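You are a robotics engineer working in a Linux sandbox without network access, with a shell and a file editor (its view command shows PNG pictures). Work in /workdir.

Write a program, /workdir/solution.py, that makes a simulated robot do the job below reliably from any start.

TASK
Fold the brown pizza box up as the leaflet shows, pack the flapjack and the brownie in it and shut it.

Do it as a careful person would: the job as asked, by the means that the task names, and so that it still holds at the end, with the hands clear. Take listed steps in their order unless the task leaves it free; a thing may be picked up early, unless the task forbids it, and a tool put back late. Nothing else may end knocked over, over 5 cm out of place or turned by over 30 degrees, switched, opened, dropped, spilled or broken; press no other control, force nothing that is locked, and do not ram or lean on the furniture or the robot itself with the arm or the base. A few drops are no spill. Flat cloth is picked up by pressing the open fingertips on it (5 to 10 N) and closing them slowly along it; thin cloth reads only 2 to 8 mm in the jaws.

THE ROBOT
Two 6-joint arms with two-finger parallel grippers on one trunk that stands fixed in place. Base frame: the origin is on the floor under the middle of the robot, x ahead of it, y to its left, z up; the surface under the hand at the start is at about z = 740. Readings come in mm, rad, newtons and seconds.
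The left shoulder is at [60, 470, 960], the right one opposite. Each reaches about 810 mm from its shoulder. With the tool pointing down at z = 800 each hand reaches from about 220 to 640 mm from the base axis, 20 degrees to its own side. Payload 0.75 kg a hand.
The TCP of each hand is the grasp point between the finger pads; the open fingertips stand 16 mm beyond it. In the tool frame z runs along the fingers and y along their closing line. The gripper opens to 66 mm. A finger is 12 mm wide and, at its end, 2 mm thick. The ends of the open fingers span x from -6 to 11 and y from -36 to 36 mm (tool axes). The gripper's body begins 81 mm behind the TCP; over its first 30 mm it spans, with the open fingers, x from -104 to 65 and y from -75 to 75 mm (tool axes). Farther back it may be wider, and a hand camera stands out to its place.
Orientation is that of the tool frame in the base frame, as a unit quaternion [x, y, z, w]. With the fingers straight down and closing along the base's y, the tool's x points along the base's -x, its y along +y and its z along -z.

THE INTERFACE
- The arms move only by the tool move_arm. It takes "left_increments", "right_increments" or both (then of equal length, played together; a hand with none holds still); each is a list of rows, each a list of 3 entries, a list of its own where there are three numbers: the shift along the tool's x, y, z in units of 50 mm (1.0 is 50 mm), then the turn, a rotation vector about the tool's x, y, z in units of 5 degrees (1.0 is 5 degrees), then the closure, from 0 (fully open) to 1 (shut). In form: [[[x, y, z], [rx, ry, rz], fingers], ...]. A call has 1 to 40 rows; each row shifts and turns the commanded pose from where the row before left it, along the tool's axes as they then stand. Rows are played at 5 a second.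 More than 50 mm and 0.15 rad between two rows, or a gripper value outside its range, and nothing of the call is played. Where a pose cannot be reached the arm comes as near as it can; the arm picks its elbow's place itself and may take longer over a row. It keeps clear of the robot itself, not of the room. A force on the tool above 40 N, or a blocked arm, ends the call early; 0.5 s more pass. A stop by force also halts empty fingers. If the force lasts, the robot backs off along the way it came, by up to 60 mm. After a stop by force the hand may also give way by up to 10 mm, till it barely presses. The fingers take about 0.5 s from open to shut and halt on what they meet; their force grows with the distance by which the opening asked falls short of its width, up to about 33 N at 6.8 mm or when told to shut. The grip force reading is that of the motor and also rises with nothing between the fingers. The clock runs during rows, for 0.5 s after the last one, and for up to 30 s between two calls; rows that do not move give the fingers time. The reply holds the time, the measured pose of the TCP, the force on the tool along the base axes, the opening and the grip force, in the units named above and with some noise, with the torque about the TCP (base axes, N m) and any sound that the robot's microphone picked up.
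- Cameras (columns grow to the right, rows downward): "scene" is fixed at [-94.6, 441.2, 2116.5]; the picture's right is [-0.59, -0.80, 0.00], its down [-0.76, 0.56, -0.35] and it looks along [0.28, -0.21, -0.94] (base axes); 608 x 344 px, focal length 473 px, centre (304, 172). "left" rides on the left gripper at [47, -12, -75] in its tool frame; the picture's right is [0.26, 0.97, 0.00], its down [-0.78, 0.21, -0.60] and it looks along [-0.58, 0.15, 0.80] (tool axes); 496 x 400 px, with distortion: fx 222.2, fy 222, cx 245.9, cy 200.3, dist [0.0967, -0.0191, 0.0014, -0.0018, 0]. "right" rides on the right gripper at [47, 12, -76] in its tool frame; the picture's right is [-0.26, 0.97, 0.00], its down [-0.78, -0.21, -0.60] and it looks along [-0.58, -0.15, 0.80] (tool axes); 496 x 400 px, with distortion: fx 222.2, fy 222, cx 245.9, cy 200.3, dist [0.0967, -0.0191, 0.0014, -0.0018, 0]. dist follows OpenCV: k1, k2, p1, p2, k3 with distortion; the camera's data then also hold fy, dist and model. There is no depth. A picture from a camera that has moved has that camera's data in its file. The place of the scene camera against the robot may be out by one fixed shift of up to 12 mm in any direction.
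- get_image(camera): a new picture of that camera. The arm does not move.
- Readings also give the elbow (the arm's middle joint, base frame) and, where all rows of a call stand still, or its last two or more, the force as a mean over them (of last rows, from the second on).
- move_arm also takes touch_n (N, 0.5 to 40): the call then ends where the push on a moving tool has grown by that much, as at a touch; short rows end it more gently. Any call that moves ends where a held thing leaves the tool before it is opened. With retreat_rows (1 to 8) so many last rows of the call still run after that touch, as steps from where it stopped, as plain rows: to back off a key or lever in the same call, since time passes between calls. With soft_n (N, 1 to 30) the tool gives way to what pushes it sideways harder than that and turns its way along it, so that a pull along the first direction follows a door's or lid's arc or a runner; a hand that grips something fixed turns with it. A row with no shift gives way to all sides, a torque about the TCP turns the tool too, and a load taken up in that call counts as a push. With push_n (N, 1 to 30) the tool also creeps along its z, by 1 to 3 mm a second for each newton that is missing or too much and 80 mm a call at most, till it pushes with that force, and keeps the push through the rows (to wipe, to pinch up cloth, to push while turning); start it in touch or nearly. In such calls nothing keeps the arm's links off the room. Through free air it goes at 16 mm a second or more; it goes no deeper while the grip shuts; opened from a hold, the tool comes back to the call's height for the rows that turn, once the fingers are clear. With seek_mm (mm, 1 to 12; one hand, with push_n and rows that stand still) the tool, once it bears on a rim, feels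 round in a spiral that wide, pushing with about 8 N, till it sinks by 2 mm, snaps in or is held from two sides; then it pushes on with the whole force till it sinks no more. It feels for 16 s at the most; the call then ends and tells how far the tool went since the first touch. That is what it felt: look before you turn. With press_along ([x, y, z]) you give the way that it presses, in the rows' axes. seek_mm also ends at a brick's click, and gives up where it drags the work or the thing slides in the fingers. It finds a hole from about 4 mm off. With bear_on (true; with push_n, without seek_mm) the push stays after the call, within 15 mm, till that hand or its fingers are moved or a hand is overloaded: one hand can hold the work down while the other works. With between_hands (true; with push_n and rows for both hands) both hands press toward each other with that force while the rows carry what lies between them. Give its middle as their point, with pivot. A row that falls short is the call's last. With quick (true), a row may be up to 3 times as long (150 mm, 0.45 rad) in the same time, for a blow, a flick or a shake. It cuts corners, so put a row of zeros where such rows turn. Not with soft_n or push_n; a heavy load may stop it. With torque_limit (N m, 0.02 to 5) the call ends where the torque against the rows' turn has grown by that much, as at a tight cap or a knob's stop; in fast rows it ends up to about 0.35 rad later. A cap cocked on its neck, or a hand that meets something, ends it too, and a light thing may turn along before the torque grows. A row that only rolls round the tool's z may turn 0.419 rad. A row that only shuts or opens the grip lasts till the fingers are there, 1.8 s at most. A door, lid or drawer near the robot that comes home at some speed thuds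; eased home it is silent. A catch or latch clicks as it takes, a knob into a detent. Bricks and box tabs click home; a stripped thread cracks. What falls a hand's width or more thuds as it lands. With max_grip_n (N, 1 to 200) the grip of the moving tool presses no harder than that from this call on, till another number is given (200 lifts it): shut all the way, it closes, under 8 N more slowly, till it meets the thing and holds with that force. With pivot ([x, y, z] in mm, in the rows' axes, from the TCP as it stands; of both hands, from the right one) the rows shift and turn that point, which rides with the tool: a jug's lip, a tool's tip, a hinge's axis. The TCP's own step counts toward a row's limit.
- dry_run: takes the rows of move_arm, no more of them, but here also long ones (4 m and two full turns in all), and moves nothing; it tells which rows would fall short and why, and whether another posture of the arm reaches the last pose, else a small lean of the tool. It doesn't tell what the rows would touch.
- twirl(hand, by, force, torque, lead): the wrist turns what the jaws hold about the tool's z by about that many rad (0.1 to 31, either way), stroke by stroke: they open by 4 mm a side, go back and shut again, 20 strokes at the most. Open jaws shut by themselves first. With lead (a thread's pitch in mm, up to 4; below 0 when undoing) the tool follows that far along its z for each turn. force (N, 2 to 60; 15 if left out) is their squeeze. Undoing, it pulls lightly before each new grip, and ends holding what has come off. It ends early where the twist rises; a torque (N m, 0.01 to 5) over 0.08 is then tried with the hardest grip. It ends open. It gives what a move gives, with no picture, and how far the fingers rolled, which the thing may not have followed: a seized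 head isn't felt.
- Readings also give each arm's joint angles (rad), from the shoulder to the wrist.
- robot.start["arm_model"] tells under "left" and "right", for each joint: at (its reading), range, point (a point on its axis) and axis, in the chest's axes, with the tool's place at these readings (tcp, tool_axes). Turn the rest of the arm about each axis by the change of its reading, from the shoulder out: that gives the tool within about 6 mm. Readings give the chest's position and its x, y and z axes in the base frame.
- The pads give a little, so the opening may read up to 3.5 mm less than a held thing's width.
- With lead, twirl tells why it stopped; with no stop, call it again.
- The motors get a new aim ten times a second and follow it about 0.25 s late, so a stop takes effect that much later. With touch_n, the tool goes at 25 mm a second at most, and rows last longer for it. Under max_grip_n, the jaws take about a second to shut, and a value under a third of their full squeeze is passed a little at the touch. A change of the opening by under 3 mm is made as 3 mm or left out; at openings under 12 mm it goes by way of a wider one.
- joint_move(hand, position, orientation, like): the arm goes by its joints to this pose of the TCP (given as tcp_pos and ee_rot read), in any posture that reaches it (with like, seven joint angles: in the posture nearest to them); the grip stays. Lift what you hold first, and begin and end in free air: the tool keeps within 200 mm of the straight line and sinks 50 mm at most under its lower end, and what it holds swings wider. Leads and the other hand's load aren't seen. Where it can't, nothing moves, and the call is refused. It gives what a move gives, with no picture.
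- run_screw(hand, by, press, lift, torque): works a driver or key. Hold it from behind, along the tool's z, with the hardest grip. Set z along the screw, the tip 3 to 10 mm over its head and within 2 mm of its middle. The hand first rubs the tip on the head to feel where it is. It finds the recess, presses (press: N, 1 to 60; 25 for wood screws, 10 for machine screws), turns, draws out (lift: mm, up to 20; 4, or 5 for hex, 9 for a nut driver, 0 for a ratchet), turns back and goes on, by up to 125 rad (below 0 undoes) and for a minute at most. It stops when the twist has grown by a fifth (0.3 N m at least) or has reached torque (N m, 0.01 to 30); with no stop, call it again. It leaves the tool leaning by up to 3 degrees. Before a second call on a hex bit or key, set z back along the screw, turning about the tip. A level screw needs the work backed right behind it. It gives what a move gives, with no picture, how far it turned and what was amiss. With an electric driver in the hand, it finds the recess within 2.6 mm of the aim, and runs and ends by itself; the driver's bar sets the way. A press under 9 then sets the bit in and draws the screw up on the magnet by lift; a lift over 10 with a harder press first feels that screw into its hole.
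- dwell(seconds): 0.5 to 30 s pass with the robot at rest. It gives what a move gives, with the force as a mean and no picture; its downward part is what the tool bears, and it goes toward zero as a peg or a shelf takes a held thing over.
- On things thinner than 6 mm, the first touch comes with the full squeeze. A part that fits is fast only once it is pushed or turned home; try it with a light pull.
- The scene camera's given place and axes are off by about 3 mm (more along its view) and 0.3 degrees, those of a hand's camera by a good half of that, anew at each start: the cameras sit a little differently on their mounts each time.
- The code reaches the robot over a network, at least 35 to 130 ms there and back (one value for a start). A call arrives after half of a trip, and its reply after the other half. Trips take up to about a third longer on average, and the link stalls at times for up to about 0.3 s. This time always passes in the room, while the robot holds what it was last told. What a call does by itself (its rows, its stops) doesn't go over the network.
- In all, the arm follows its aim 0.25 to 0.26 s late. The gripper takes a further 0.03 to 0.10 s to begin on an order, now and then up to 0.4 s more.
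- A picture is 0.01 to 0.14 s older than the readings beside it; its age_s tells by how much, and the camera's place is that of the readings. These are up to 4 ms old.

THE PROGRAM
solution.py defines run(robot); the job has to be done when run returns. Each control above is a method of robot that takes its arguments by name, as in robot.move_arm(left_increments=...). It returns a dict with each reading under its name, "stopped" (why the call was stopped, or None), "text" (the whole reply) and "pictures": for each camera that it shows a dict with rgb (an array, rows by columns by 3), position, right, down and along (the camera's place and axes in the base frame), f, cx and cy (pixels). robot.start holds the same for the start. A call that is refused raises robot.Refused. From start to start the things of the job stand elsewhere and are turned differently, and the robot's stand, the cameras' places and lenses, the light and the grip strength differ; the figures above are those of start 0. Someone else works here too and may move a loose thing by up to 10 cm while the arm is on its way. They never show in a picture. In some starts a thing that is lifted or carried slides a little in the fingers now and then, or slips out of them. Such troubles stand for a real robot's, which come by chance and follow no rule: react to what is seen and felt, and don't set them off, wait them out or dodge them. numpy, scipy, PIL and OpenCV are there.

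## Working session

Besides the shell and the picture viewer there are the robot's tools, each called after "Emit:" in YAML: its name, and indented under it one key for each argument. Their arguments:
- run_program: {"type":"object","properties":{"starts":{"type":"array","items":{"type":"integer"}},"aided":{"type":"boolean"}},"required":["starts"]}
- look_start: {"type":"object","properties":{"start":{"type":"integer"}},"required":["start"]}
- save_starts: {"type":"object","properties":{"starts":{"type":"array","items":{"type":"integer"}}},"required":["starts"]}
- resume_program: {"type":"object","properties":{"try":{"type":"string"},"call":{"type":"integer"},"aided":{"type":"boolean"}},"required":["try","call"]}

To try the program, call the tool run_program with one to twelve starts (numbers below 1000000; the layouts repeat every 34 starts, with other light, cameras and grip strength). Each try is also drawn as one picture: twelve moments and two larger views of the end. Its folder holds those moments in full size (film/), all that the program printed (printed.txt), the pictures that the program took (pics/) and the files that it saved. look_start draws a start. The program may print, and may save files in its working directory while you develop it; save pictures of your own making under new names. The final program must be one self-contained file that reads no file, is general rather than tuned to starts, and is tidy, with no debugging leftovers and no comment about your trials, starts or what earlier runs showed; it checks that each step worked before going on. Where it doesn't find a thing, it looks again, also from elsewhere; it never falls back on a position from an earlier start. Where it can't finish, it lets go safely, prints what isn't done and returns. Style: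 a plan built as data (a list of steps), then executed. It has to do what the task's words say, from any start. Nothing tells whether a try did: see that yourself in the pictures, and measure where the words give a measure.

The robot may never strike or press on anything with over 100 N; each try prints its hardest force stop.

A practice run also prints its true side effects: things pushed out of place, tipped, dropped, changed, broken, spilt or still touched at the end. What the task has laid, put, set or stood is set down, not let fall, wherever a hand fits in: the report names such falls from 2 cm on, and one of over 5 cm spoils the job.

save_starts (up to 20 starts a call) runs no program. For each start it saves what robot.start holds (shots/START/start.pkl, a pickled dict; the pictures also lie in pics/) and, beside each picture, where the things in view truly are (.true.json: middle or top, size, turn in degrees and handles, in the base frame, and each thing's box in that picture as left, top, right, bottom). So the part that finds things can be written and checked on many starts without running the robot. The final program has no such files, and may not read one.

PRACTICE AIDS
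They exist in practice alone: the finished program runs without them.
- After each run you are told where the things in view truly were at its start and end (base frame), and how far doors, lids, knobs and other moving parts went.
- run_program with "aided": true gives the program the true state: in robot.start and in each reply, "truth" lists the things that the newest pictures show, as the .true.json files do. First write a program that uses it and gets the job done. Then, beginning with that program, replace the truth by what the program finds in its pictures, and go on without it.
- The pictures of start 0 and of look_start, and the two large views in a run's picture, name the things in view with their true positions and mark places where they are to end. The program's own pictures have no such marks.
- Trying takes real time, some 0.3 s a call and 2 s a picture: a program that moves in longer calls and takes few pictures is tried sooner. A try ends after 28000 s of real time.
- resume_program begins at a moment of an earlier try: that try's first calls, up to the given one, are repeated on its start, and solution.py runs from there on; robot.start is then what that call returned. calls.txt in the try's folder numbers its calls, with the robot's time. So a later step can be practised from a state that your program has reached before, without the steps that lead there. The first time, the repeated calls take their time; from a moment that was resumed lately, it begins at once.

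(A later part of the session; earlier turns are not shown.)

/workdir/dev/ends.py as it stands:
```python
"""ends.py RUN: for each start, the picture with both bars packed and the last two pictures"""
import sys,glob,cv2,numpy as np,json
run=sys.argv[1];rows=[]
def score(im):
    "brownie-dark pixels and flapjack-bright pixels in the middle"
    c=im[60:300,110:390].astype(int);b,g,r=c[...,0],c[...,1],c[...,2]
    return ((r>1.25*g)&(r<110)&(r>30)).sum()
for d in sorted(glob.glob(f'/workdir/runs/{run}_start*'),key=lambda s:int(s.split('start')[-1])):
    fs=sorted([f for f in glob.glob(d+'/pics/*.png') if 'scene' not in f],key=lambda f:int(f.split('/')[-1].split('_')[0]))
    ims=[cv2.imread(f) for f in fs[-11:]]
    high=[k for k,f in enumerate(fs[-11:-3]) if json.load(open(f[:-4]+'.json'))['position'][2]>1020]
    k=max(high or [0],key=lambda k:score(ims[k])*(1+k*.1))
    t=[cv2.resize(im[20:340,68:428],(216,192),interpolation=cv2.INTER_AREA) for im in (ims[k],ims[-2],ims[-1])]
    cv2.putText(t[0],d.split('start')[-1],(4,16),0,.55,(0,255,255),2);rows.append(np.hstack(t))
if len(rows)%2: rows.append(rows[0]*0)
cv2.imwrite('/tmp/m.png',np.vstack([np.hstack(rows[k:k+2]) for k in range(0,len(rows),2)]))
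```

Emit:
run_program:
  starts: [174,175,176,177,178,179,180,181,182,183,184]

```text
start 174: the program ran to its end; ended at 1463 s after 521 calls; force stops 0; side effects: none; picture: runs/113_start174/film.png
truly, at the start (base frame, mm): brown pizza box middle [280.0, 250.0, 741.0], turned 51.0 degrees; flapjack middle [490.0, -105.0, 748.0], turned -140.0 degrees; brown pizza box inside top [279.0, 251.0, 743.0], turned 51.0 degrees; brownie middle [586.0, 55.0, 748.0], turned 27.0 degrees; leaflet middle [476.0, 475.0, 873.0], turned -44.0 degrees; brown pizza box right side middle [353.0, 339.0, 741.0], turned to -0.0 degrees (shut 90.0, open 0.0); brown pizza box right front ear middle [444.0, 264.0, 741.0], turned to -0.0 degrees (shut 90.0, open 0.0); brown pizza box right back ear middle [262.0, 413.0, 741.0], turned to 0.0 degrees (shut 90.0, open 0.0); brown pizza box front wall middle [373.0, 174.0, 741.0], turned to -0.0 degrees (shut 90.0, open 0.0); brown pizza box wall top middle [398.0, 153.0, 741.0], turned to -0.0 degrees (shut 90.0, open 0.0); brown pizza box back wall middle [187.0, 326.0, 741.0], turned to -0.0 degrees (shut 90.0, open 0.0); brown pizza box inner wall middle [422.0, 134.0, 741.0], turned to -0.0 degrees (shut 90.0, open 0.0); brown pizza box left front ear middle [298.0, 86.0, 741.0], turned to -0.0 degrees (shut 90.0, open 0.0); brown pizza box right lid wing middle [161.0, 482.0, 741.0], turned to 0.0 degrees (shut 90.0, open 0.0); brown pizza box left side middle [207.0, 161.0, 741.0], turned to 0.0 degrees (shut 90.0, open 0.0); brown pizza box lid middle [98.0, 399.0, 741.0], turned to 0.0 degrees (shut 90.0, open 0.0)
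truly, at the end (base frame, mm): leaflet middle [476.0, 475.0, 873.0], turned -44.0 degrees
truly, parts that move: brown pizza box right side turns from 90 (shut) to 0 (open) degrees: -0 at the start, -0 to 158.3 on the way, 89.7 at the end; brown pizza box right front ear turns from 90 (shut) to 0 (open) degrees: -0 at the start, -69.7 to 149.9 on the way, 89.6 at the end; brown pizza box right back ear turns from 90 (shut) to 0 (open) degrees: 0 at the start, -69.6 to 150.7 on the way, 89.5 at the end; brown pizza box front wall turns from 90 (shut) to 0 (open) degrees: -0 at the start, -2.3 to 90.5 on the way, 89.6 at the end; brown pizza box wall top turns from 90 (shut) to 0 (open) degrees: -0 at the start, -0.2 to 98.2 on the way, 80.1 at the end; brown pizza box back wall turns from 90 (shut) to 0 (open) degrees: -0 at the start, -1.1 to 90.4 on the way, 87.9 at the end; brown pizza box inner wall turns from 90 (shut) to 0 (open) degrees: -0 at the start, -0 to 100.4 on the way, 99.1 at the end; brown pizza box left front ear turns from 90 (shut) to 0 (open) degrees: -0 at the start, -47.1 to 151 on the way, 89.6 at the end
fold up the left wing: the finger rode over the edge
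The box is folded, packed and shut.

start 175: the program ran to its end; ended at 1336 s after 483 calls; force stops 0; side effects: none; picture: runs/113_start175/film.png
truly, at the start (base frame, mm): brown pizza box middle [428.0, 212.0, 741.0], turned 2.0 degrees; flapjack middle [287.0, -102.0, 748.0], turned 3.0 degrees; brown pizza box inside top [428.0, 214.0, 743.0], turned 2.0 degrees; brownie middle [479.0, -168.0, 748.0], turned 93.0 degrees; brown pizza box left side middle [313.0, 208.0, 741.0], turned to 0.0 degrees (shut 90.0, open 0.0); brown pizza box inner wall middle [434.0, 28.0, 741.0], turned to -0.0 degrees (shut 90.0, open 0.0); brown pizza box left front ear middle [317.0, 91.0, 741.0], turned to -0.0 degrees (shut 90.0, open 0.0); brown pizza box front wall middle [432.0, 92.0, 741.0], turned to -0.0 degrees (shut 90.0, open 0.0); brown pizza box left back ear middle [310.0, 326.0, 741.0], turned to 0.0 degrees (shut 90.0, open 0.0); brown pizza box back wall middle [424.0, 332.0, 741.0], turned to -0.0 degrees (shut 90.0, open 0.0); brown pizza box wall top middle [433.0, 60.0, 741.0], turned to -0.0 degrees (shut 90.0, open 0.0); brown pizza box right side middle [544.0, 216.0, 741.0], turned to -0.0 degrees (shut 90.0, open 0.0); brown pizza box right front ear middle [547.0, 98.0, 741.0], turned to -0.0 degrees (shut 90.0, open 0.0); brown pizza box right back ear middle [539.0, 333.0, 741.0], turned to 0.0 degrees (shut 90.0, open 0.0); brown pizza box left lid wing middle [316.0, 447.0, 741.0], turned to 0.0 degrees (shut 90.0, open 0.0); brown pizza box lid middle [421.0, 447.0, 741.0], turned to 0.0 degrees (shut 90.0, open 0.0)
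truly, at the end (base frame, mm): 
truly, parts that move: brown pizza box left side turns from 90 (shut) to 0 (open) degrees: 0 at the start, 0 to 153.3 on the way, 89.9 at the end; brown pizza box inner wall turns from 90 (shut) to 0 (open) degrees: -0 at the start, -0 to 100 on the way, 94.9 at the end; brown pizza box left front ear turns from 90 (shut) to 0 (open) degrees: -0 at the start, -53 to 150.9 on the way, 89.6 at the end; brown pizza box front wall turns from 90 (shut) to 0 (open) degrees: -0 at the start, -0.7 to 90.5 on the way, 89.5 at the end; brown pizza box left back ear turns from 90 (shut) to 0 (open) degrees: 0 at the start, -52.9 to 149.6 on the way, 89.5 at the end; brown pizza box back wall turns from 90 (shut) to 0 (open) degrees: -0 at the start, -1 to 90.4 on the way, 87.9 at the end; brown pizza box wall top turns from 90 (shut) to 0 (open) degrees: -0 at the start, -0.2 to 98.1 on the way, 84.4 at the end; brown pizza box right side turns from 90 (shut) to 0 (open) degrees: -0 at the start, -0 to 159.8 on the way, 91.3 at the end
The box is folded, packed and shut.

start 176: the program ran to its end; ended at 1410 s after 479 calls; force stops 1, the hardest at 41 N; side effects: none; picture: runs/113_start176/film.png
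truly, at the start (base frame, mm): brown pizza box middle [395.0, 107.0, 741.0], turned 17.0 degrees; flapjack middle [262.0, -291.0, 748.0], turned -142.0 degrees; brown pizza box inside top [394.0, 109.0, 743.0], turned 17.0 degrees; brownie middle [516.0, -238.0, 748.0], turned -152.0 degrees; brown pizza box left side middle [285.0, 74.0, 741.0], turned to 0.0 degrees (shut 90.0, open 0.0); brown pizza box left back ear middle [251.0, 187.0, 741.0], turned to 0.0 degrees (shut 90.0, open 0.0); brown pizza box back wall middle [360.0, 222.0, 741.0], turned to -0.0 degrees (shut 90.0, open 0.0); brown pizza box left front ear middle [319.0, -38.0, 741.0], turned to -0.0 degrees (shut 90.0, open 0.0); brown pizza box front wall middle [430.0, -8.0, 741.0], turned to -0.0 degrees (shut 90.0, open 0.0); brown pizza box right side middle [505.0, 140.0, 741.0], turned to -0.0 degrees (shut 90.0, open 0.0); brown pizza box wall top middle [439.0, -38.0, 741.0], turned to -0.0 degrees (shut 90.0, open 0.0); brown pizza box right back ear middle [471.0, 253.0, 741.0], turned to 0.0 degrees (shut 90.0, open 0.0); brown pizza box inner wall middle [448.0, -68.0, 741.0], turned to -0.0 degrees (shut 90.0, open 0.0); brown pizza box right front ear middle [539.0, 28.0, 741.0], turned to -0.0 degrees (shut 90.0, open 0.0); brown pizza box lid middle [327.0, 333.0, 741.0], turned to 0.0 degrees (shut 90.0, open 0.0); brown pizza box left lid wing middle [226.0, 306.0, 741.0], turned to 0.0 degrees (shut 90.0, open 0.0)
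truly, at the end (base frame, mm): 
truly, parts that move: brown pizza box left side turns from 90 (shut) to 0 (open) degrees: 0 at the start, 0 to 154.5 on the way, 90.4 at the end; brown pizza box left back ear turns from 90 (shut) to 0 (open) degrees: 0 at the start, -57.2 to 148.1 on the way, 89.5 at the end; brown pizza box back wall turns from 90 (shut) to 0 (open) degrees: -0 at the start, -0.6 to 90.4 on the way, 87.8 at the end; brown pizza box left front ear turns from 90 (shut) to 0 (open) degrees: -0 at the start, -57.3 to 150.7 on the way, 89.6 at the end; brown pizza box front wall turns from 90 (shut) to 0 (open) degrees: -0 at the start, -0.1 to 90.5 on the way, 89.6 at the end; brown pizza box right side turns from 90 (shut) to 0 (open) degrees: -0 at the start, -0 to 158.6 on the way, 91.3 at the end; brown pizza box wall top turns from 90 (shut) to 0 (open) degrees: -0 at the start, -0.2 to 98.4 on the way, 80.4 at the end; brown pizza box right back ear turns from 90 (shut) to 0 (open) degrees: 0 at the start, -70.5 to 152.4 on the way, 89.5 at the end
roll the inner wall over and lock it: stopped in row 29 (right hand): the force on the tool passed its limit at 41 N (the readings are from after the stop); the commanded pose is now the measured one
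roll the inner wall over and lock it: a thing is not where it was
The box is folded, packed and shut.

start 177: the program ran to its end; ended at 1347 s after 505 calls; force stops 0; side effects: none; picture: runs/113_start177/film.png
truly, at the start (base frame, mm): brown pizza box middle [288.0, 333.0, 741.0], turned 76.0 degrees; flapjack middle [506.0, -31.0, 748.0], turned -117.0 degrees; brown pizza box inside top [286.0, 333.0, 743.0], turned 76.0 degrees; brownie middle [658.0, 119.0, 748.0], turned -102.0 degrees; leaflet middle [513.0, 584.0, 873.0], turned -45.0 degrees; brown pizza box right front ear middle [430.0, 416.0, 741.0], turned to -0.0 degrees (shut 90.0, open 0.0); brown pizza box right side middle [316.0, 445.0, 741.0], turned to -0.0 degrees (shut 90.0, open 0.0); brown pizza box front wall middle [404.0, 304.0, 741.0], turned to -0.0 degrees (shut 90.0, open 0.0); brown pizza box wall top middle [435.0, 296.0, 741.0], turned to -0.0 degrees (shut 90.0, open 0.0); brown pizza box inner wall middle [466.0, 289.0, 741.0], turned to -0.0 degrees (shut 90.0, open 0.0); brown pizza box right back ear middle [201.0, 473.0, 741.0], turned to 0.0 degrees (shut 90.0, open 0.0); brown pizza box back wall middle [171.0, 362.0, 741.0], turned to -0.0 degrees (shut 90.0, open 0.0); brown pizza box left front ear middle [374.0, 193.0, 741.0], turned to -0.0 degrees (shut 90.0, open 0.0); brown pizza box left side middle [260.0, 221.0, 741.0], turned to 0.0 degrees (shut 90.0, open 0.0); brown pizza box left back ear middle [146.0, 250.0, 741.0], turned to 0.0 degrees (shut 90.0, open 0.0)
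truly, at the end (base frame, mm): leaflet middle [513.0, 584.0, 873.0], turned -45.0 degrees
truly, parts that move: brown pizza box right front ear turns from 90 (shut) to 0 (open) degrees: -0 at the start, -65.5 to 146.4 on the way, 89.6 at the end; brown pizza box right side turns from 90 (shut) to 0 (open) degrees: -0 at the start, -0 to 157.1 on the way, 89.6 at the end; brown pizza box front wall turns from 90 (shut) to 0 (open) degrees: -0 at the start, -1.7 to 90.5 on the way, 89.6 at the end; brown pizza box wall top turns from 90 (shut) to 0 (open) degrees: -0 at the start, -0.2 to 98.1 on the way, 81.8 at the end; brown pizza box inner wall turns from 90 (shut) to 0 (open) degrees: -0 at the start, -0 to 99.8 on the way, 97.4 at the end; brown pizza box right back ear turns from 90 (shut) to 0 (open) degrees: 0 at the start, -65.5 to 150.9 on the way, 89.5 at the end; brown pizza box back wall turns from 90 (shut) to 0 (open) degrees: -0 at the start, -1 to 90.4 on the way, 88.3 at the end; brown pizza box left front ear turns from 90 (shut) to 0 (open) degrees: -0 at the start, -46.2 to 151.2 on the way, 89.6 at the end
fold in the right front ear: a thing is not where it was
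The box is folded, packed and shut.

start 178: the program ran to its end; ended at 1378 s after 510 calls; force stops 0; side effects: none; picture: runs/113_start178/film.png
truly, at the start (base frame, mm): brown pizza box middle [283.0, 240.0, 741.0], turned 59.0 degrees; flapjack middle [451.0, -115.0, 748.0], turned 170.0 degrees; brown pizza box inside top [281.0, 241.0, 743.0], turned 59.0 degrees; brownie middle [641.0, 104.0, 748.0], turned 41.0 degrees; leaflet middle [506.0, 478.0, 873.0], turned -44.0 degrees; brown pizza box right side middle [343.0, 338.0, 741.0], turned to -0.0 degrees (shut 90.0, open 0.0); brown pizza box right front ear middle [443.0, 277.0, 741.0], turned to -0.0 degrees (shut 90.0, open 0.0); brown pizza box right back ear middle [242.0, 399.0, 741.0], turned to 0.0 degrees (shut 90.0, open 0.0); brown pizza box front wall middle [386.0, 177.0, 741.0], turned to -0.0 degrees (shut 90.0, open 0.0); brown pizza box wall top middle [413.0, 161.0, 741.0], turned to -0.0 degrees (shut 90.0, open 0.0); brown pizza box back wall middle [180.0, 302.0, 741.0], turned to -0.0 degrees (shut 90.0, open 0.0); brown pizza box inner wall middle [440.0, 145.0, 741.0], turned to -0.0 degrees (shut 90.0, open 0.0); brown pizza box right lid wing middle [133.0, 453.0, 741.0], turned to 0.0 degrees (shut 90.0, open 0.0); brown pizza box left side middle [223.0, 141.0, 741.0], turned to 0.0 degrees (shut 90.0, open 0.0); brown pizza box lid middle [82.0, 362.0, 741.0], turned to 0.0 degrees (shut 90.0, open 0.0); brown pizza box left front ear middle [324.0, 80.0, 741.0], turned to -0.0 degrees (shut 90.0, open 0.0)
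truly, at the end (base frame, mm): leaflet middle [506.0, 478.0, 873.0], turned -44.0 degrees
truly, parts that move: brown pizza box right side turns from 90 (shut) to 0 (open) degrees: -0 at the start, -0 to 155.3 on the way, 89.8 at the end; brown pizza box right front ear turns from 90 (shut) to 0 (open) degrees: -0 at the start, -59.8 to 149.8 on the way, 89.6 at the end; brown pizza box right back ear turns from 90 (shut) to 0 (open) degrees: 0 at the start, -59.8 to 151.3 on the way, 89.5 at the end; brown pizza box front wall turns from 90 (shut) to 0 (open) degrees: -0 at the start, -1 to 90.4 on the way, 89.6 at the end; brown pizza box wall top turns from 90 (shut) to 0 (open) degrees: -0 at the start, -0.2 to 98.1 on the way, 80.4 at the end; brown pizza box back wall turns from 90 (shut) to 0 (open) degrees: -0 at the start, -1 to 90.4 on the way, 87.9 at the end; brown pizza box inner wall turns from 90 (shut) to 0 (open) degrees: -0 at the start, -0 to 100.7 on the way, 98.8 at the end; brown pizza box right lid wing turns from 90 (shut) to 0 (open) degrees: 0 at the start, 0 to 157.2 on the way, 92.6 at the end
The box is folded, packed and shut.

start 179: the program ran to its end; ended at 1441 s after 529 calls; force stops 0; side effects: none; picture: runs/113_start179/film.png
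truly, at the start (base frame, mm): brown pizza box middle [258.0, 273.0, 741.0], turned 63.0 degrees; flapjack middle [265.0, -37.0, 748.0], turned -150.0 degrees; brown pizza box inside top [256.0, 273.0, 743.0], turned 63.0 degrees; brownie middle [439.0, -45.0, 748.0], turned -52.0 degrees; brown pizza box right side middle [309.0, 376.0, 741.0], turned to -0.0 degrees (shut 90.0, open 0.0); leaflet middle [406.0, 530.0, 873.0], turned -42.0 degrees; brown pizza box right front ear middle [414.0, 323.0, 741.0], turned to -0.0 degrees (shut 90.0, open 0.0); brown pizza box front wall middle [365.0, 219.0, 741.0], turned to -0.0 degrees (shut 90.0, open 0.0); brown pizza box wall top middle [394.0, 204.0, 741.0], turned to -0.0 degrees (shut 90.0, open 0.0); brown pizza box right back ear middle [204.0, 428.0, 741.0], turned to 0.0 degrees (shut 90.0, open 0.0); brown pizza box inner wall middle [422.0, 190.0, 741.0], turned to -0.0 degrees (shut 90.0, open 0.0); brown pizza box back wall middle [150.0, 327.0, 741.0], turned to -0.0 degrees (shut 90.0, open 0.0); brown pizza box left side middle [206.0, 170.0, 741.0], turned to 0.0 degrees (shut 90.0, open 0.0); brown pizza box left front ear middle [311.0, 117.0, 741.0], turned to -0.0 degrees (shut 90.0, open 0.0)
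truly, at the end (base frame, mm): leaflet middle [406.0, 530.0, 873.0], turned -42.0 degrees
truly, parts that move: brown pizza box right side turns from 90 (shut) to 0 (open) degrees: -0 at the start, -0 to 155 on the way, 89.9 at the end; brown pizza box right front ear turns from 90 (shut) to 0 (open) degrees: -0 at the start, -59 to 150 on the way, 89.6 at the end; brown pizza box front wall turns from 90 (shut) to 0 (open) degrees: -0 at the start, -1.1 to 90.5 on the way, 89.6 at the end; brown pizza box wall top turns from 90 (shut) to 0 (open) degrees: -0 at the start, -0.2 to 98 on the way, 80.9 at the end; brown pizza box right back ear turns from 90 (shut) to 0 (open) degrees: 0 at the start, -58.9 to 150.1 on the way, 89.6 at the end; brown pizza box inner wall turns from 90 (shut) to 0 (open) degrees: -0 at the start, -0 to 99.8 on the way, 98.3 at the end; brown pizza box back wall turns from 90 (shut) to 0 (open) degrees: -0 at the start, -1 to 90.4 on the way, 89.9 at the end; brown pizza box left side turns from 90 (shut) to 0 (open) degrees: 0 at the start, 0 to 151.7 on the way, 89.5 at the end
The box is folded, packed and shut.

start 180: the program ran to its end; ended at 1375 s after 485 calls; force stops 0; side effects: none; picture: runs/113_start180/film.png
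truly, at the start (base frame, mm): brown pizza box middle [293.0, 221.0, 741.0], turned 60.0 degrees; flapjack middle [467.0, -126.0, 748.0], turned 70.0 degrees; brown pizza box inside top [292.0, 222.0, 743.0], turned 60.0 degrees; brownie middle [560.0, 26.0, 748.0], turned 89.0 degrees; brown pizza box left front ear middle [338.0, 63.0, 741.0], turned to -0.0 degrees (shut 90.0, open 0.0); brown pizza box front wall middle [397.0, 161.0, 741.0], turned to -0.0 degrees (shut 90.0, open 0.0); brown pizza box right side middle [350.0, 321.0, 741.0], turned to -0.0 degrees (shut 90.0, open 0.0); brown pizza box wall top middle [425.0, 145.0, 741.0], turned to -0.0 degrees (shut 90.0, open 0.0); brown pizza box right front ear middle [452.0, 262.0, 741.0], turned to -0.0 degrees (shut 90.0, open 0.0); brown pizza box inner wall middle [452.0, 129.0, 741.0], turned to -0.0 degrees (shut 90.0, open 0.0); brown pizza box left side middle [236.0, 121.0, 741.0], turned to 0.0 degrees (shut 90.0, open 0.0); brown pizza box back wall middle [189.0, 281.0, 741.0], turned to -0.0 degrees (shut 90.0, open 0.0); brown pizza box right back ear middle [248.0, 379.0, 741.0], turned to 0.0 degrees (shut 90.0, open 0.0); leaflet middle [429.0, 518.0, 873.0], turned -45.0 degrees; brown pizza box left back ear middle [134.0, 180.0, 741.0], turned to 0.0 degrees (shut 90.0, open 0.0); brown pizza box lid middle [89.0, 338.0, 741.0], turned to 0.0 degrees (shut 90.0, open 0.0)
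truly, at the end (base frame, mm): leaflet middle [429.0, 518.0, 873.0], turned -45.0 degrees
truly, parts that move: brown pizza box left front ear turns from 90 (shut) to 0 (open) degrees: -0 at the start, -48.3 to 150.2 on the way, 89.6 at the end; brown pizza box front wall turns from 90 (shut) to 0 (open) degrees: -0 at the start, -0.2 to 90.5 on the way, 89.6 at the end; brown pizza box right side turns from 90 (shut) to 0 (open) degrees: -0 at the start, -0 to 155.9 on the way, 90.6 at the end; brown pizza box wall top turns from 90 (shut) to 0 (open) degrees: -0 at the start, -0.2 to 98.6 on the way, 82.4 at the end; brown pizza box right front ear turns from 90 (shut) to 0 (open) degrees: -0 at the start, -61.7 to 149.7 on the way, 89.6 at the end; brown pizza box inner wall turns from 90 (shut) to 0 (open) degrees: -0 at the start, -0 to 98.5 on the way, 96.8 at the end; brown pizza box left side turns from 90 (shut) to 0 (open) degrees: 0 at the start, 0 to 151.9 on the way, 90.4 at the end; brown pizza box back wall turns from 90 (shut) to 0 (open) degrees: -0 at the start, -1.3 to 90.4 on the way, 87.9 at the end
The box is folded, packed and shut.

start 181: the program ran to its end; ended at 1505 s after 543 calls; force stops 0; side effects: none; picture: runs/113_start181/film.png
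truly, at the start (base frame, mm): brown pizza box middle [351.0, 260.0, 741.0], turned 69.0 degrees; flapjack middle [589.0, -71.0, 748.0], turned 7.0 degrees; brown pizza box inside top [349.0, 261.0, 743.0], turned 69.0 degrees; brownie middle [598.0, 106.0, 748.0], turned -87.0 degrees; leaflet middle [492.0, 557.0, 873.0], turned -47.0 degrees; brown pizza box right side middle [392.0, 367.0, 741.0], turned to -0.0 degrees (shut 90.0, open 0.0); brown pizza box right front ear middle [502.0, 325.0, 741.0], turned to -0.0 degrees (shut 90.0, open 0.0); brown pizza box front wall middle [463.0, 217.0, 741.0], turned to -0.0 degrees (shut 90.0, open 0.0); brown pizza box right back ear middle [283.0, 410.0, 741.0], turned to 0.0 degrees (shut 90.0, open 0.0); brown pizza box wall top middle [493.0, 205.0, 741.0], turned to -0.0 degrees (shut 90.0, open 0.0); brown pizza box back wall middle [239.0, 303.0, 741.0], turned to -0.0 degrees (shut 90.0, open 0.0); brown pizza box inner wall middle [522.0, 194.0, 741.0], turned to -0.0 degrees (shut 90.0, open 0.0); brown pizza box left side middle [309.0, 153.0, 741.0], turned to 0.0 degrees (shut 90.0, open 0.0); brown pizza box left front ear middle [419.0, 110.0, 741.0], turned to -0.0 degrees (shut 90.0, open 0.0); brown pizza box left back ear middle [200.0, 195.0, 741.0], turned to 0.0 degrees (shut 90.0, open 0.0); brown pizza box right lid wing middle [166.0, 444.0, 741.0], turned to 0.0 degrees (shut 90.0, open 0.0)
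truly, at the end (base frame, mm): leaflet middle [492.0, 557.0, 873.0], turned -47.0 degrees
truly, parts that move: brown pizza box right side turns from 90 (shut) to 0 (open) degrees: -0 at the start, -0 to 90.6 on the way, 90.6 at the end; brown pizza box right front ear turns from 90 (shut) to 0 (open) degrees: -0 at the start, -0 to -0 on the way, -0 at the end; brown pizza box front wall turns from 90 (shut) to 0 (open) degrees: -0 at the start, -0 to 89.6 on the way, 89.6 at the end; brown pizza box right back ear turns from 90 (shut) to 0 (open) degrees: 0 at the start, 0 to 90 on the way, 89.5 at the end; brown pizza box wall top turns from 90 (shut) to 0 (open) degrees: -0 at the start, -0 to 81.4 on the way, 81.4 at the end; brown pizza box back wall turns from 90 (shut) to 0 (open) degrees: -0 at the start, -0 to 90.4 on the way, 87.9 at the end; brown pizza box inner wall turns from 90 (shut) to 0 (open) degrees: -0 at the start, -0 to 98.8 on the way, 97.9 at the end; brown pizza box left side turns from 90 (shut) to 0 (open) degrees: 0 at the start, 0 to 90 on the way, 90 at the end
fold up the right wall: stopped in row 34 (left hand): the held thing left the tool; the commanded pose is now the measured one
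fold up the right wall: a thing is not where it was
pack the flapjack: stopped in row 5 (left hand): the held thing left the tool; the commanded pose is now the measured one
The box is folded, packed and shut.

start 182: the program ran to its end; ended at 1275 s after 471 calls; force stops 0; side effects: none; picture: runs/113_start182/film.png
truly, at the start (base frame, mm): brown pizza box middle [330.0, 9.0, 741.0], turned 0.0 degrees; flapjack middle [257.0, -355.0, 748.0], turned -143.0 degrees; brown pizza box inside top [330.0, 11.0, 743.0], turned 0.0 degrees; brownie middle [443.0, -264.0, 748.0], turned -76.0 degrees; brown pizza box back wall middle [329.0, 129.0, 741.0], turned to -0.0 degrees (shut 90.0, open 0.0); brown pizza box right side middle [445.0, 10.0, 741.0], turned to -0.0 degrees (shut 90.0, open 0.0); brown pizza box right back ear middle [444.0, 127.0, 741.0], turned to 0.0 degrees (shut 90.0, open 0.0); brown pizza box left side middle [214.0, 9.0, 741.0], turned to 0.0 degrees (shut 90.0, open 0.0); brown pizza box front wall middle [330.0, -111.0, 741.0], turned to -0.0 degrees (shut 90.0, open 0.0); brown pizza box left back ear middle [214.0, 126.0, 741.0], turned to 0.0 degrees (shut 90.0, open 0.0); brown pizza box right front ear middle [445.0, -108.0, 741.0], turned to -0.0 degrees (shut 90.0, open 0.0); brown pizza box wall top middle [330.0, -143.0, 741.0], turned to -0.0 degrees (shut 90.0, open 0.0); brown pizza box lid middle [329.0, 244.0, 741.0], turned to 0.0 degrees (shut 90.0, open 0.0); brown pizza box left front ear middle [215.0, -109.0, 741.0], turned to -0.0 degrees (shut 90.0, open 0.0); brown pizza box right lid wing middle [433.0, 248.0, 741.0], turned to 0.0 degrees (shut 90.0, open 0.0); brown pizza box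 inner wall middle [330.0, -174.0, 741.0], turned to -0.0 degrees (shut 90.0, open 0.0)
truly, at the end (base frame, mm): 
truly, parts that move: brown pizza box back wall turns from 90 (shut) to 0 (open) degrees: -0 at the start, -1.3 to 90.4 on the way, 87.8 at the end; brown pizza box right side turns from 90 (shut) to 0 (open) degrees: -0 at the start, -0 to 159.8 on the way, 90.7 at the end; brown pizza box right back ear turns from 90 (shut) to 0 (open) degrees: 0 at the start, -74.4 to 150.3 on the way, 89.5 at the end; brown pizza box left side turns from 90 (shut) to 0 (open) degrees: 0 at the start, 0 to 153.5 on the way, 90.1 at the end; brown pizza box front wall turns from 90 (shut) to 0 (open) degrees: -0 at the start, -1.6 to 90.5 on the way, 89.6 at the end; brown pizza box left back ear turns from 90 (shut) to 0 (open) degrees: 0 at the start, -54 to 147.2 on the way, 89.5 at the end; brown pizza box right front ear turns from 90 (shut) to 0 (open) degrees: -0 at the start, -74.4 to 150.1 on the way, 89.6 at the end; brown pizza box wall top turns from 90 (shut) to 0 (open) degrees: -0 at the start, -0.2 to 98.2 on the way, 80.7 at the end
The box is folded, packed and shut.

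start 183: the program ran to its end; ended at 1298 s after 466 calls; force stops 0; side effects: none; picture: runs/113_start183/film.png
truly, at the start (base frame, mm): brown pizza box middle [356.0, 283.0, 741.0], turned 70.0 degrees; flapjack middle [552.0, -57.0, 748.0], turned 36.0 degrees; brown pizza box inside top [355.0, 283.0, 743.0], turned 70.0 degrees; brownie middle [621.0, 117.0, 748.0], turned 0.0 degrees; leaflet middle [512.0, 528.0, 873.0], turned -42.0 degrees; brown pizza box right side middle [396.0, 391.0, 741.0], turned to -0.0 degrees (shut 90.0, open 0.0); brown pizza box right back ear middle [285.0, 431.0, 741.0], turned to 0.0 degrees (shut 90.0, open 0.0); brown pizza box right front ear middle [506.0, 351.0, 741.0], turned to -0.0 degrees (shut 90.0, open 0.0); brown pizza box back wall middle [243.0, 324.0, 741.0], turned to -0.0 degrees (shut 90.0, open 0.0); brown pizza box front wall middle [470.0, 242.0, 741.0], turned to -0.0 degrees (shut 90.0, open 0.0); brown pizza box wall top middle [499.0, 231.0, 741.0], turned to -0.0 degrees (shut 90.0, open 0.0); brown pizza box right lid wing middle [168.0, 462.0, 741.0], turned to 0.0 degrees (shut 90.0, open 0.0); brown pizza box inner wall middle [529.0, 220.0, 741.0], turned to -0.0 degrees (shut 90.0, open 0.0); brown pizza box left side middle [317.0, 174.0, 741.0], turned to 0.0 degrees (shut 90.0, open 0.0); brown pizza box lid middle [135.0, 363.0, 741.0], turned to 0.0 degrees (shut 90.0, open 0.0); brown pizza box left back ear middle [207.0, 215.0, 741.0], turned to 0.0 degrees (shut 90.0, open 0.0)
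truly, at the end (base frame, mm): leaflet middle [512.0, 528.0, 873.0], turned -42.0 degrees
truly, parts that move: brown pizza box right side turns from 90 (shut) to 0 (open) degrees: -0 at the start, -0 to 159.3 on the way, 90.1 at the end; brown pizza box right back ear turns from 90 (shut) to 0 (open) degrees: 0 at the start, -72.7 to 150 on the way, 89.5 at the end; brown pizza box right front ear turns from 90 (shut) to 0 (open) degrees: -0 at the start, -72.7 to 151.4 on the way, 89.6 at the end; brown pizza box back wall turns from 90 (shut) to 0 (open) degrees: -0 at the start, -0.9 to 90.4 on the way, 87.9 at the end; brown pizza box front wall turns from 90 (shut) to 0 (open) degrees: -0 at the start, -2.6 to 90.5 on the way, 89.6 at the end; brown pizza box wall top turns from 90 (shut) to 0 (open) degrees: -0 at the start, -0.2 to 98.2 on the way, 81.1 at the end; brown pizza box right lid wing turns from 90 (shut) to 0 (open) degrees: 0 at the start, 0 to 158.7 on the way, 93.5 at the end; brown pizza box inner wall turns from 90 (shut) to 0 (open) degrees: -0 at the start, -0 to 100 on the way, 98.1 at the end
The box is folded, packed and shut.

start 184: the program ran to its end; ended at 1964 s after 722 calls; force stops 0; side effects: bake brownie was dropped, not set down; brownie was let fall 10 cm into its place; picture: runs/113_start184/film.png
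truly, at the start (base frame, mm): brown pizza box middle [433.0, 253.0, 741.0], turned 27.0 degrees; flapjack middle [319.0, -83.0, 748.0], turned 93.0 degrees; brown pizza box inside top [432.0, 255.0, 743.0], turned 27.0 degrees; brownie middle [489.0, -136.0, 748.0], turned -51.0 degrees; brown pizza box right side middle [536.0, 306.0, 741.0], turned to -0.0 degrees (shut 90.0, open 0.0); brown pizza box front wall middle [488.0, 146.0, 741.0], turned to -0.0 degrees (shut 90.0, open 0.0); brown pizza box left side middle [331.0, 201.0, 741.0], turned to 0.0 degrees (shut 90.0, open 0.0); brown pizza box back wall middle [378.0, 360.0, 741.0], turned to -0.0 degrees (shut 90.0, open 0.0); brown pizza box wall top middle [502.0, 118.0, 741.0], turned to -0.0 degrees (shut 90.0, open 0.0); brown pizza box right front ear middle [589.0, 201.0, 741.0], turned to -0.0 degrees (shut 90.0, open 0.0); brown pizza box left front ear middle [384.0, 96.0, 741.0], turned to -0.0 degrees (shut 90.0, open 0.0); brown pizza box right back ear middle [482.0, 410.0, 741.0], turned to 0.0 degrees (shut 90.0, open 0.0); brown pizza box left back ear middle [277.0, 306.0, 741.0], turned to 0.0 degrees (shut 90.0, open 0.0); brown pizza box inner wall middle [517.0, 90.0, 741.0], turned to -0.0 degrees (shut 90.0, open 0.0); leaflet middle [740.0, 298.0, 873.0], turned -90.0 degrees; brown pizza box lid middle [326.0, 463.0, 741.0], turned to 0.0 degrees (shut 90.0, open 0.0)
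truly, at the end (base frame, mm): brown pizza box middle [291.0, -215.0, 741.0], turned -6.0 degrees; flapjack middle [299.0, -179.0, 751.0], turned 86.0 degrees; brown pizza box inside top [291.0, -213.0, 743.0], turned -6.0 degrees; brownie middle [373.0, -139.0, 806.0], turned 128.0 degrees; brown pizza box wall top middle [283.0, -303.0, 799.0], turned to 79.9 degrees (shut 90.0, open 0.0); brown pizza box inner wall middle [283.0, -299.0, 772.0], turned to 99.2 degrees (shut 90.0, open 0.0); brown pizza box lid flap middle [321.0, 84.0, 865.0], turned to 62.7 degrees (shut 90.0, open 0.0)
truly, parts that move: brown pizza box right side turns from 90 (shut) to 0 (open) degrees: -0 at the start, -0 to 159.3 on the way, 90.5 at the end; brown pizza box front wall turns from 90 (shut) to 0 (open) degrees: -0 at the start, -0.3 to 90.5 on the way, 89.6 at the end; brown pizza box left side turns from 90 (shut) to 0 (open) degrees: 0 at the start, 0 to 153.8 on the way, 89.8 at the end; brown pizza box back wall turns from 90 (shut) to 0 (open) degrees: -0 at the start, -1 to 73.2 on the way, 26.5 at the end; brown pizza box wall top turns from 90 (shut) to 0 (open) degrees: -0 at the start, -0.1 to 98 on the way, 79.9 at the end; brown pizza box right front ear turns from 90 (shut) to 0 (open) degrees: -0 at the start, -72.7 to 150.7 on the way, 89.6 at the end; brown pizza box left front ear turns from 90 (shut) to 0 (open) degrees: -0 at the start, -54.9 to 149.7 on the way, 89.6 at the end; brown pizza box right back ear turns from 90 (shut) to 0 (open) degrees: 0 at the start, -72.7 to 149.9 on the way, 85.6 at the end
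fold up the right wall: stopped in row 4 (left hand): the held thing left the tool; the commanded pose is now the measured one
pack the brownie: stopped in row 40 (left hand): the held thing left the tool; the commanded pose is now the measured one
pack the brownie: the brownie was not found
pack the brownie: a thing is not where it was
pack the brownie: the brownie was not found
pack the brownie: the brownie was not found
pack the brownie: the brownie was not found
Given up: could not pack the brownie. Not done: pack the brownie; shut the lid
```

```bash
cd /workdir; md5sum solution.py; python3 dev/ends.py 113; ls runs/113_start181/pics | wc -l; wc -l runs/113_start181/calls.txt runs/113_start184/calls.txt
```

```text
69e665bb0b05bcbdcfe8aba12a8800bb  solution.py
230
  543 runs/113_start181/calls.txt
  722 runs/113_start184/calls.txt
 1265 total
```

View /tmp/m.png

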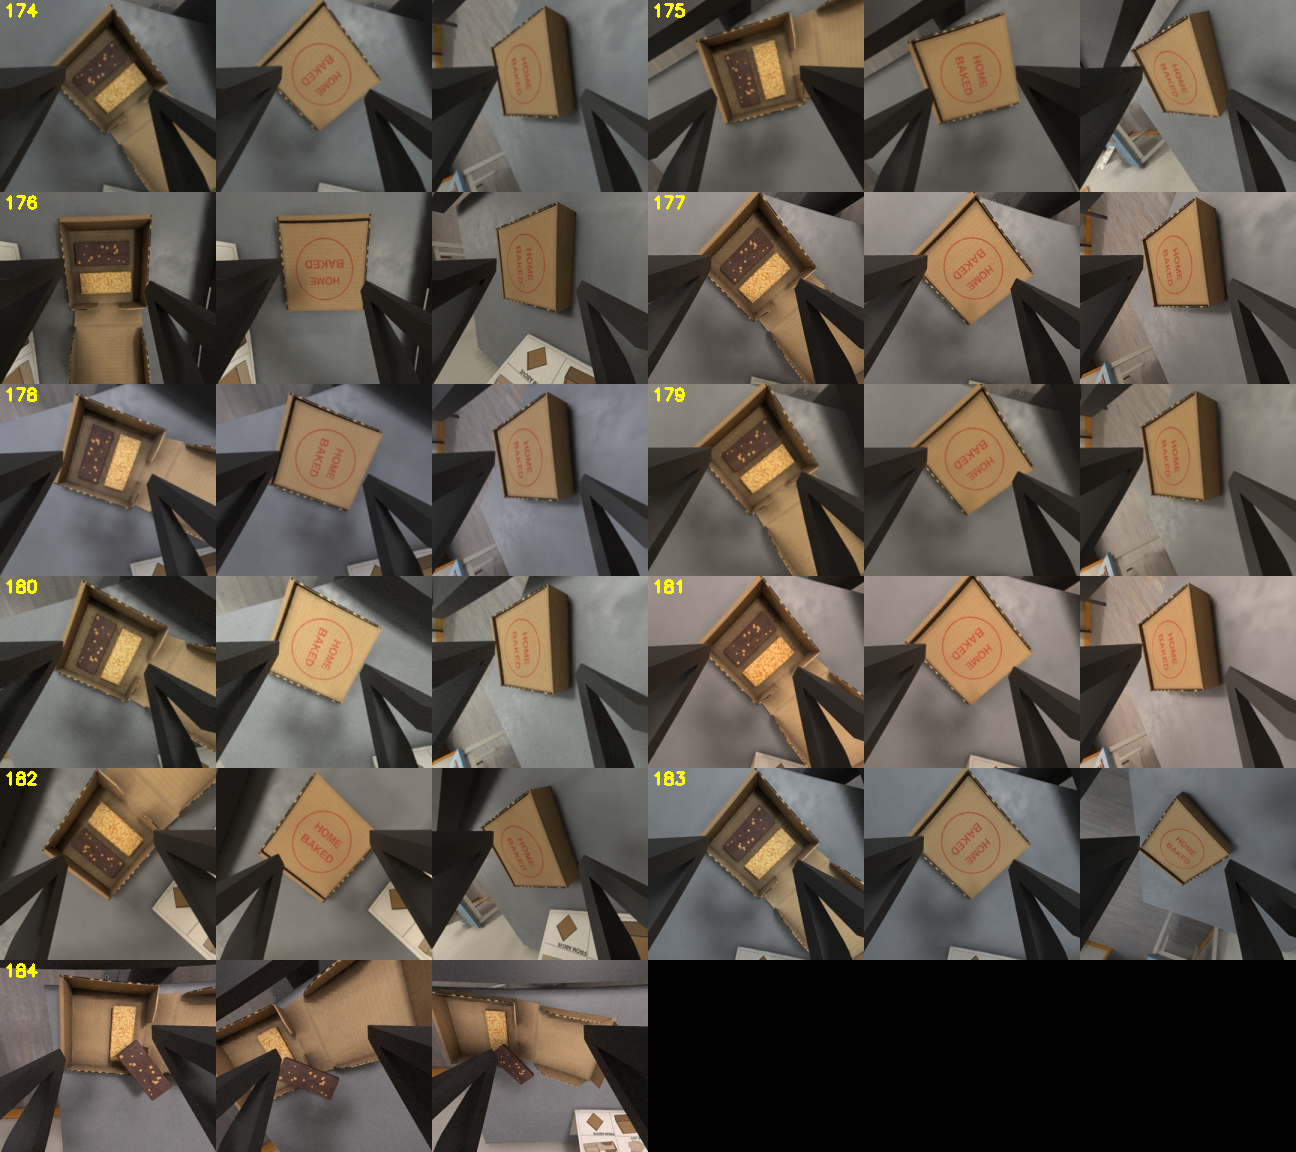

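View /workdir/runs/113_start184/film.png

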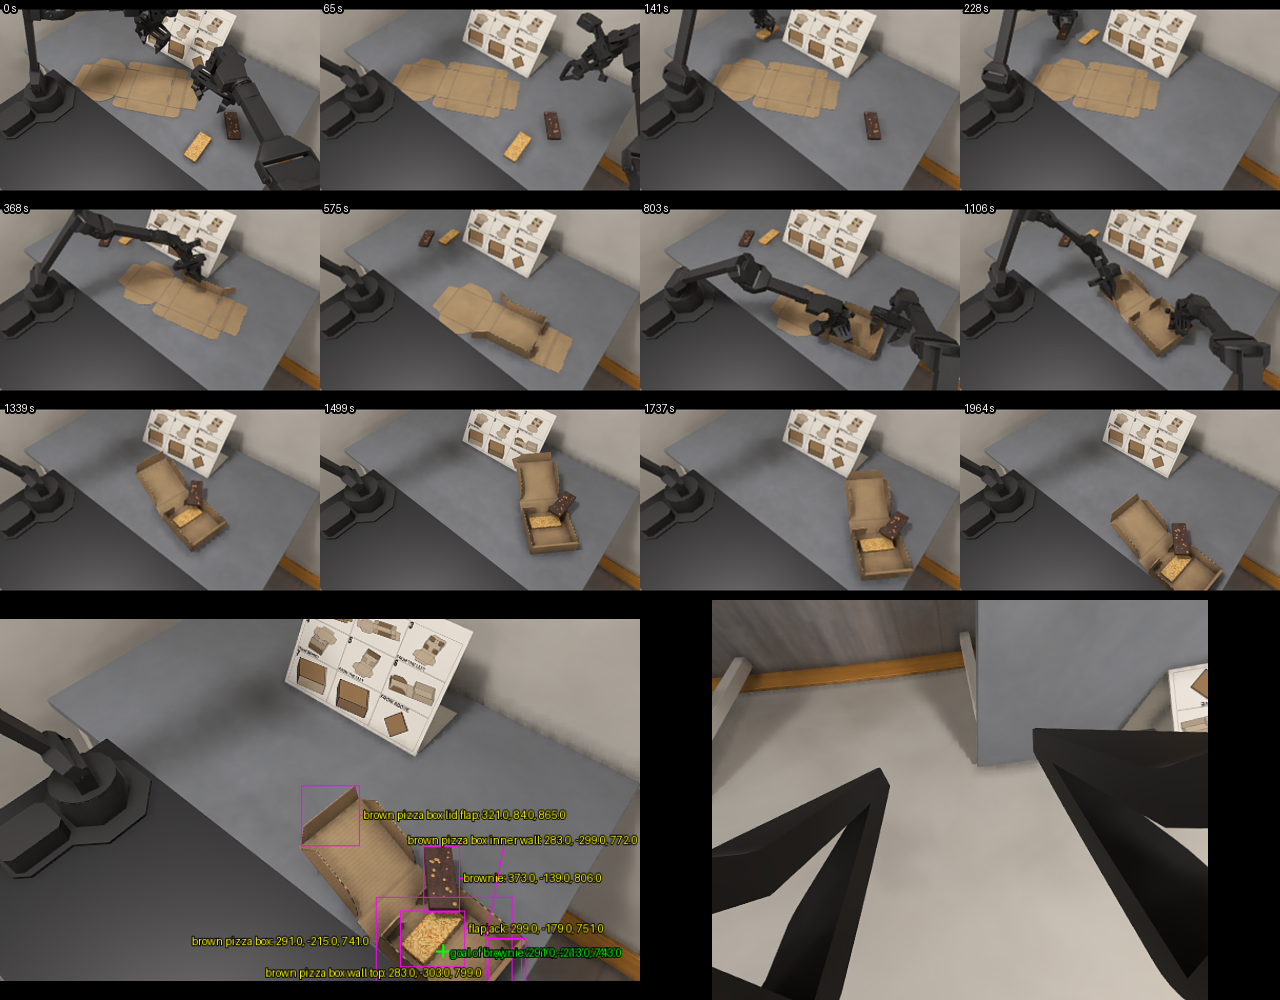

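```bash
cd /workdir; cat > /tmp/v181.py <<'E'
import glob,cv2,numpy as np
fs=sorted([f for f in glob.glob('/workdir/runs/113_start181/pics/*.png') if 'scene' not in f],key=lambda f:int(f.split('/')[-1].split('_')[0]))
print(len(fs))
sel=[fs[int(k)] for k in np.linspace(len(fs)*.42,len(fs)*.70,12)]
t=[]
for f in sel:
    im=cv2.resize(cv2.imread(f)[20:340,48:448],(250,200),interpolation=cv2.INTER_AREA);cv2.putText(im,f.split('/')[-1][:-4],(4,14),0,.45,(0,255,255),1);t.append(im)
cv2.imwrite('/tmp/m.png',np.vstack([np.hstack(t[k:k+4]) for k in (0,4,8)]))
E
python3 /tmp/v181.py; cat src/d_vision.py | sed -n '1,110p'
```

```text
108


# ---------------------------------------------------------------- seeing

LEAFLET_WIDTH, LEAFLET_HEIGHT, LEAFLET_LEAN = 420.0, 265.0, 27.0
TABLE_FRONT, TABLE_BACK, TABLE_END = -450.0, 250.0, 650.0     # the table's edges, from the leaflet's lower edge
CELL = 4.0
MAP_X, MAP_Y = np.arange(-100, 1100, CELL), np.arange(-700, 1150, CELL)
MAP = grid(MAP_X, MAP_Y).reshape(len(MAP_X), len(MAP_Y), 2)


class View:
    """A picture and the camera that took it."""

    def __init__(self, picture, arm=None):
        self.lens, self.arm = picture, arm
        self.read_q = arm.solve(arm.seat @ camera_pose(picture) @ inv(arm.mount))[0] if arm else None
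        self.rgb = picture['rgb'].astype(np.float32)
        total = self.rgb.sum(2)
        self.brown = cv2.GaussianBlur((self.rgb[..., 0] - self.rgb[..., 2]) / (total + 30), (0, 0), .8)
        self.light = cv2.GaussianBlur(total / 3, (0, 0), .8)
        self.dark = .45 * np.percentile(self.light, 70)
        for side in (1, -1) if arm else ():
            self.hide((FINGER_CORNERS + [0, arm.width / 2, 0]) * [1, side, 1], arm.mount)

    def hide(self, corners, pose):
        """Black out what lies behind a body with these corners."""
        for image in (self.light, self.brown):
            cv2.fillConvexPoly(image, cv2.convexHull(self.project(corners, pose).astype(np.int32)), 0)

    def of_bar(self, bar, box):
        """A copy in which this bar is browner than card, and the raised panels of the box are blacked out."""
        view, lit = copy(self), self.light > self.dark
        grey = np.percentile(self.brown[lit], 15)
        logs = np.log(cv2.GaussianBlur(self.rgb, (0, 0), 1) + 4)
        *weights, constant = TINTS[bar.name]
        tint = (logs - np.median(logs[lit & (self.brown <= grey + .01)], 0)) @ weights + constant
        view.alike = ndimage.grey_closing(np.minimum(vote(tint, .5, .3), vote(self.brown, grey + .06, .03)), 3)
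        view.brown = self.brown + .04 * cv2.GaussianBlur(view.alike, (0, 0), .6)
        view.light = np.where(self.brown > grey + .08, np.maximum(self.light, self.dark + 1), self.light)
        for outline in BOX.outlines(box.state):
            if outline[:, 2].max() > TABLE + 20:
                view.hide(outline, self.pose)
        view.alike[view.light <= view.dark] = np.nan
        return view

    def hide_balls(self, balls):
        around = unit(grid(*[(-1, 0, 1)] * 3))
        for ball in placed(inv(self.pose), balls):
            if ball[2] > 1.5 * ball[3]:
                self.hide(ball[:3] + ball[3] * around, np.eye(4))

    @property
    def pose(self):
        if self.arm is None:
            return camera_pose(self.lens)
        return self.arm.forward(self.read_q + self.arm.offset) @ self.arm.camera

    def project(self, points, pose):
        d = apply(inv(pose), points)
        depth = np.maximum(d[..., 2], 1)
        x, y = d[..., 0] / depth, d[..., 1] / depth
        k1, k2, p1, p2, _ = self.lens.get('dist', [0] * 5)
        r2 = np.minimum(x * x + y * y, 3)
        radial, near = 1 + k1 * r2 + k2 * r2 * r2, r2 < 3
        x, y = (x * radial + near * (2 * p1 * x * y + p2 * (r2 + 2 * x * x)),
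                y * radial + near * (2 * p2 * x * y + p1 * (r2 + 2 * y * y)))
        f, fy = self.lens['f'], self.lens.get('fy', self.lens['f'])
        return np.stack([x * f + self.lens['cx'], y * fy + self.lens['cy']], -1).clip(-3e4, 3e4)

    def in_the_open(self, points):
        """Which points the robot's plate does not hide."""
        eye = self.pose[:3, 3]
        crossing = points + (eye - points) * (PLATE_TOP - 15 - TABLE) / max(eye[2] - TABLE, 120)
        return (crossing[..., 0] > PLATE_FRONT - 10) | (abs(crossing[..., 1]) > PLATE_END - 10)

    def silhouette(self, shape, state, pose):
        mask = np.zeros(self.light.shape, np.uint8)
        for part, border in zip(shape.parts(state), shape.border):
            for z in np.linspace(0, shape.thickness, 2 + int(shape.thickness / 4)):
                corners = self.project(apply(part, with_column(border, z)), pose)
                cv2.fillPoly(mask, [np.round(corners * 16).astype(np.int32)], 1, shift=4)
        return mask

    def agreement(self, shape, states, pose):
        """For each state of a thing, the brown pixels that it covers less the grey ones."""
        masks, lit = np.array([self.silhouette(shape, state, pose) for state in states]), self.light > self.dark
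        level = (np.median(self.brown[lit & masks.all(0)]) + np.percentile(self.brown[lit], 15)) / 2
        return (masks * lit * vote(self.brown, level, .03)).sum((1, 2))

    def from_above(self, image, height=0.0):
        """The image laid out on the map of the table; not a number where it shows nothing."""
        points = with_column(MAP.reshape(-1, 2), TABLE + height)
        pixels = self.project(points, self.pose)
        pixels[~self.in_the_open(points)] = -9
        pixels = pixels.reshape(MAP.shape).astype(np.float32)
        return cv2.remap(image, pixels, None, cv2.INTER_LINEAR, borderValue=[np.nan] * 3)


def sample(image, pixels, outside=np.nan):
    return ndimage.map_coordinates(image, [pixels[..., 1], pixels[..., 0]], output=float, order=1, cval=outside)


def match_outline(view, shape, state, pose, reach):
    """Look for the step from brown to grey across the shape's silhouette, up to so many pixels off.

    Gives the points of the rim that ought to show, their panels, the way outward in the picture,
    and the pixels where the step was found (not a number where none was).
    """
    parts = shape.parts(state)[shape.owner]
```

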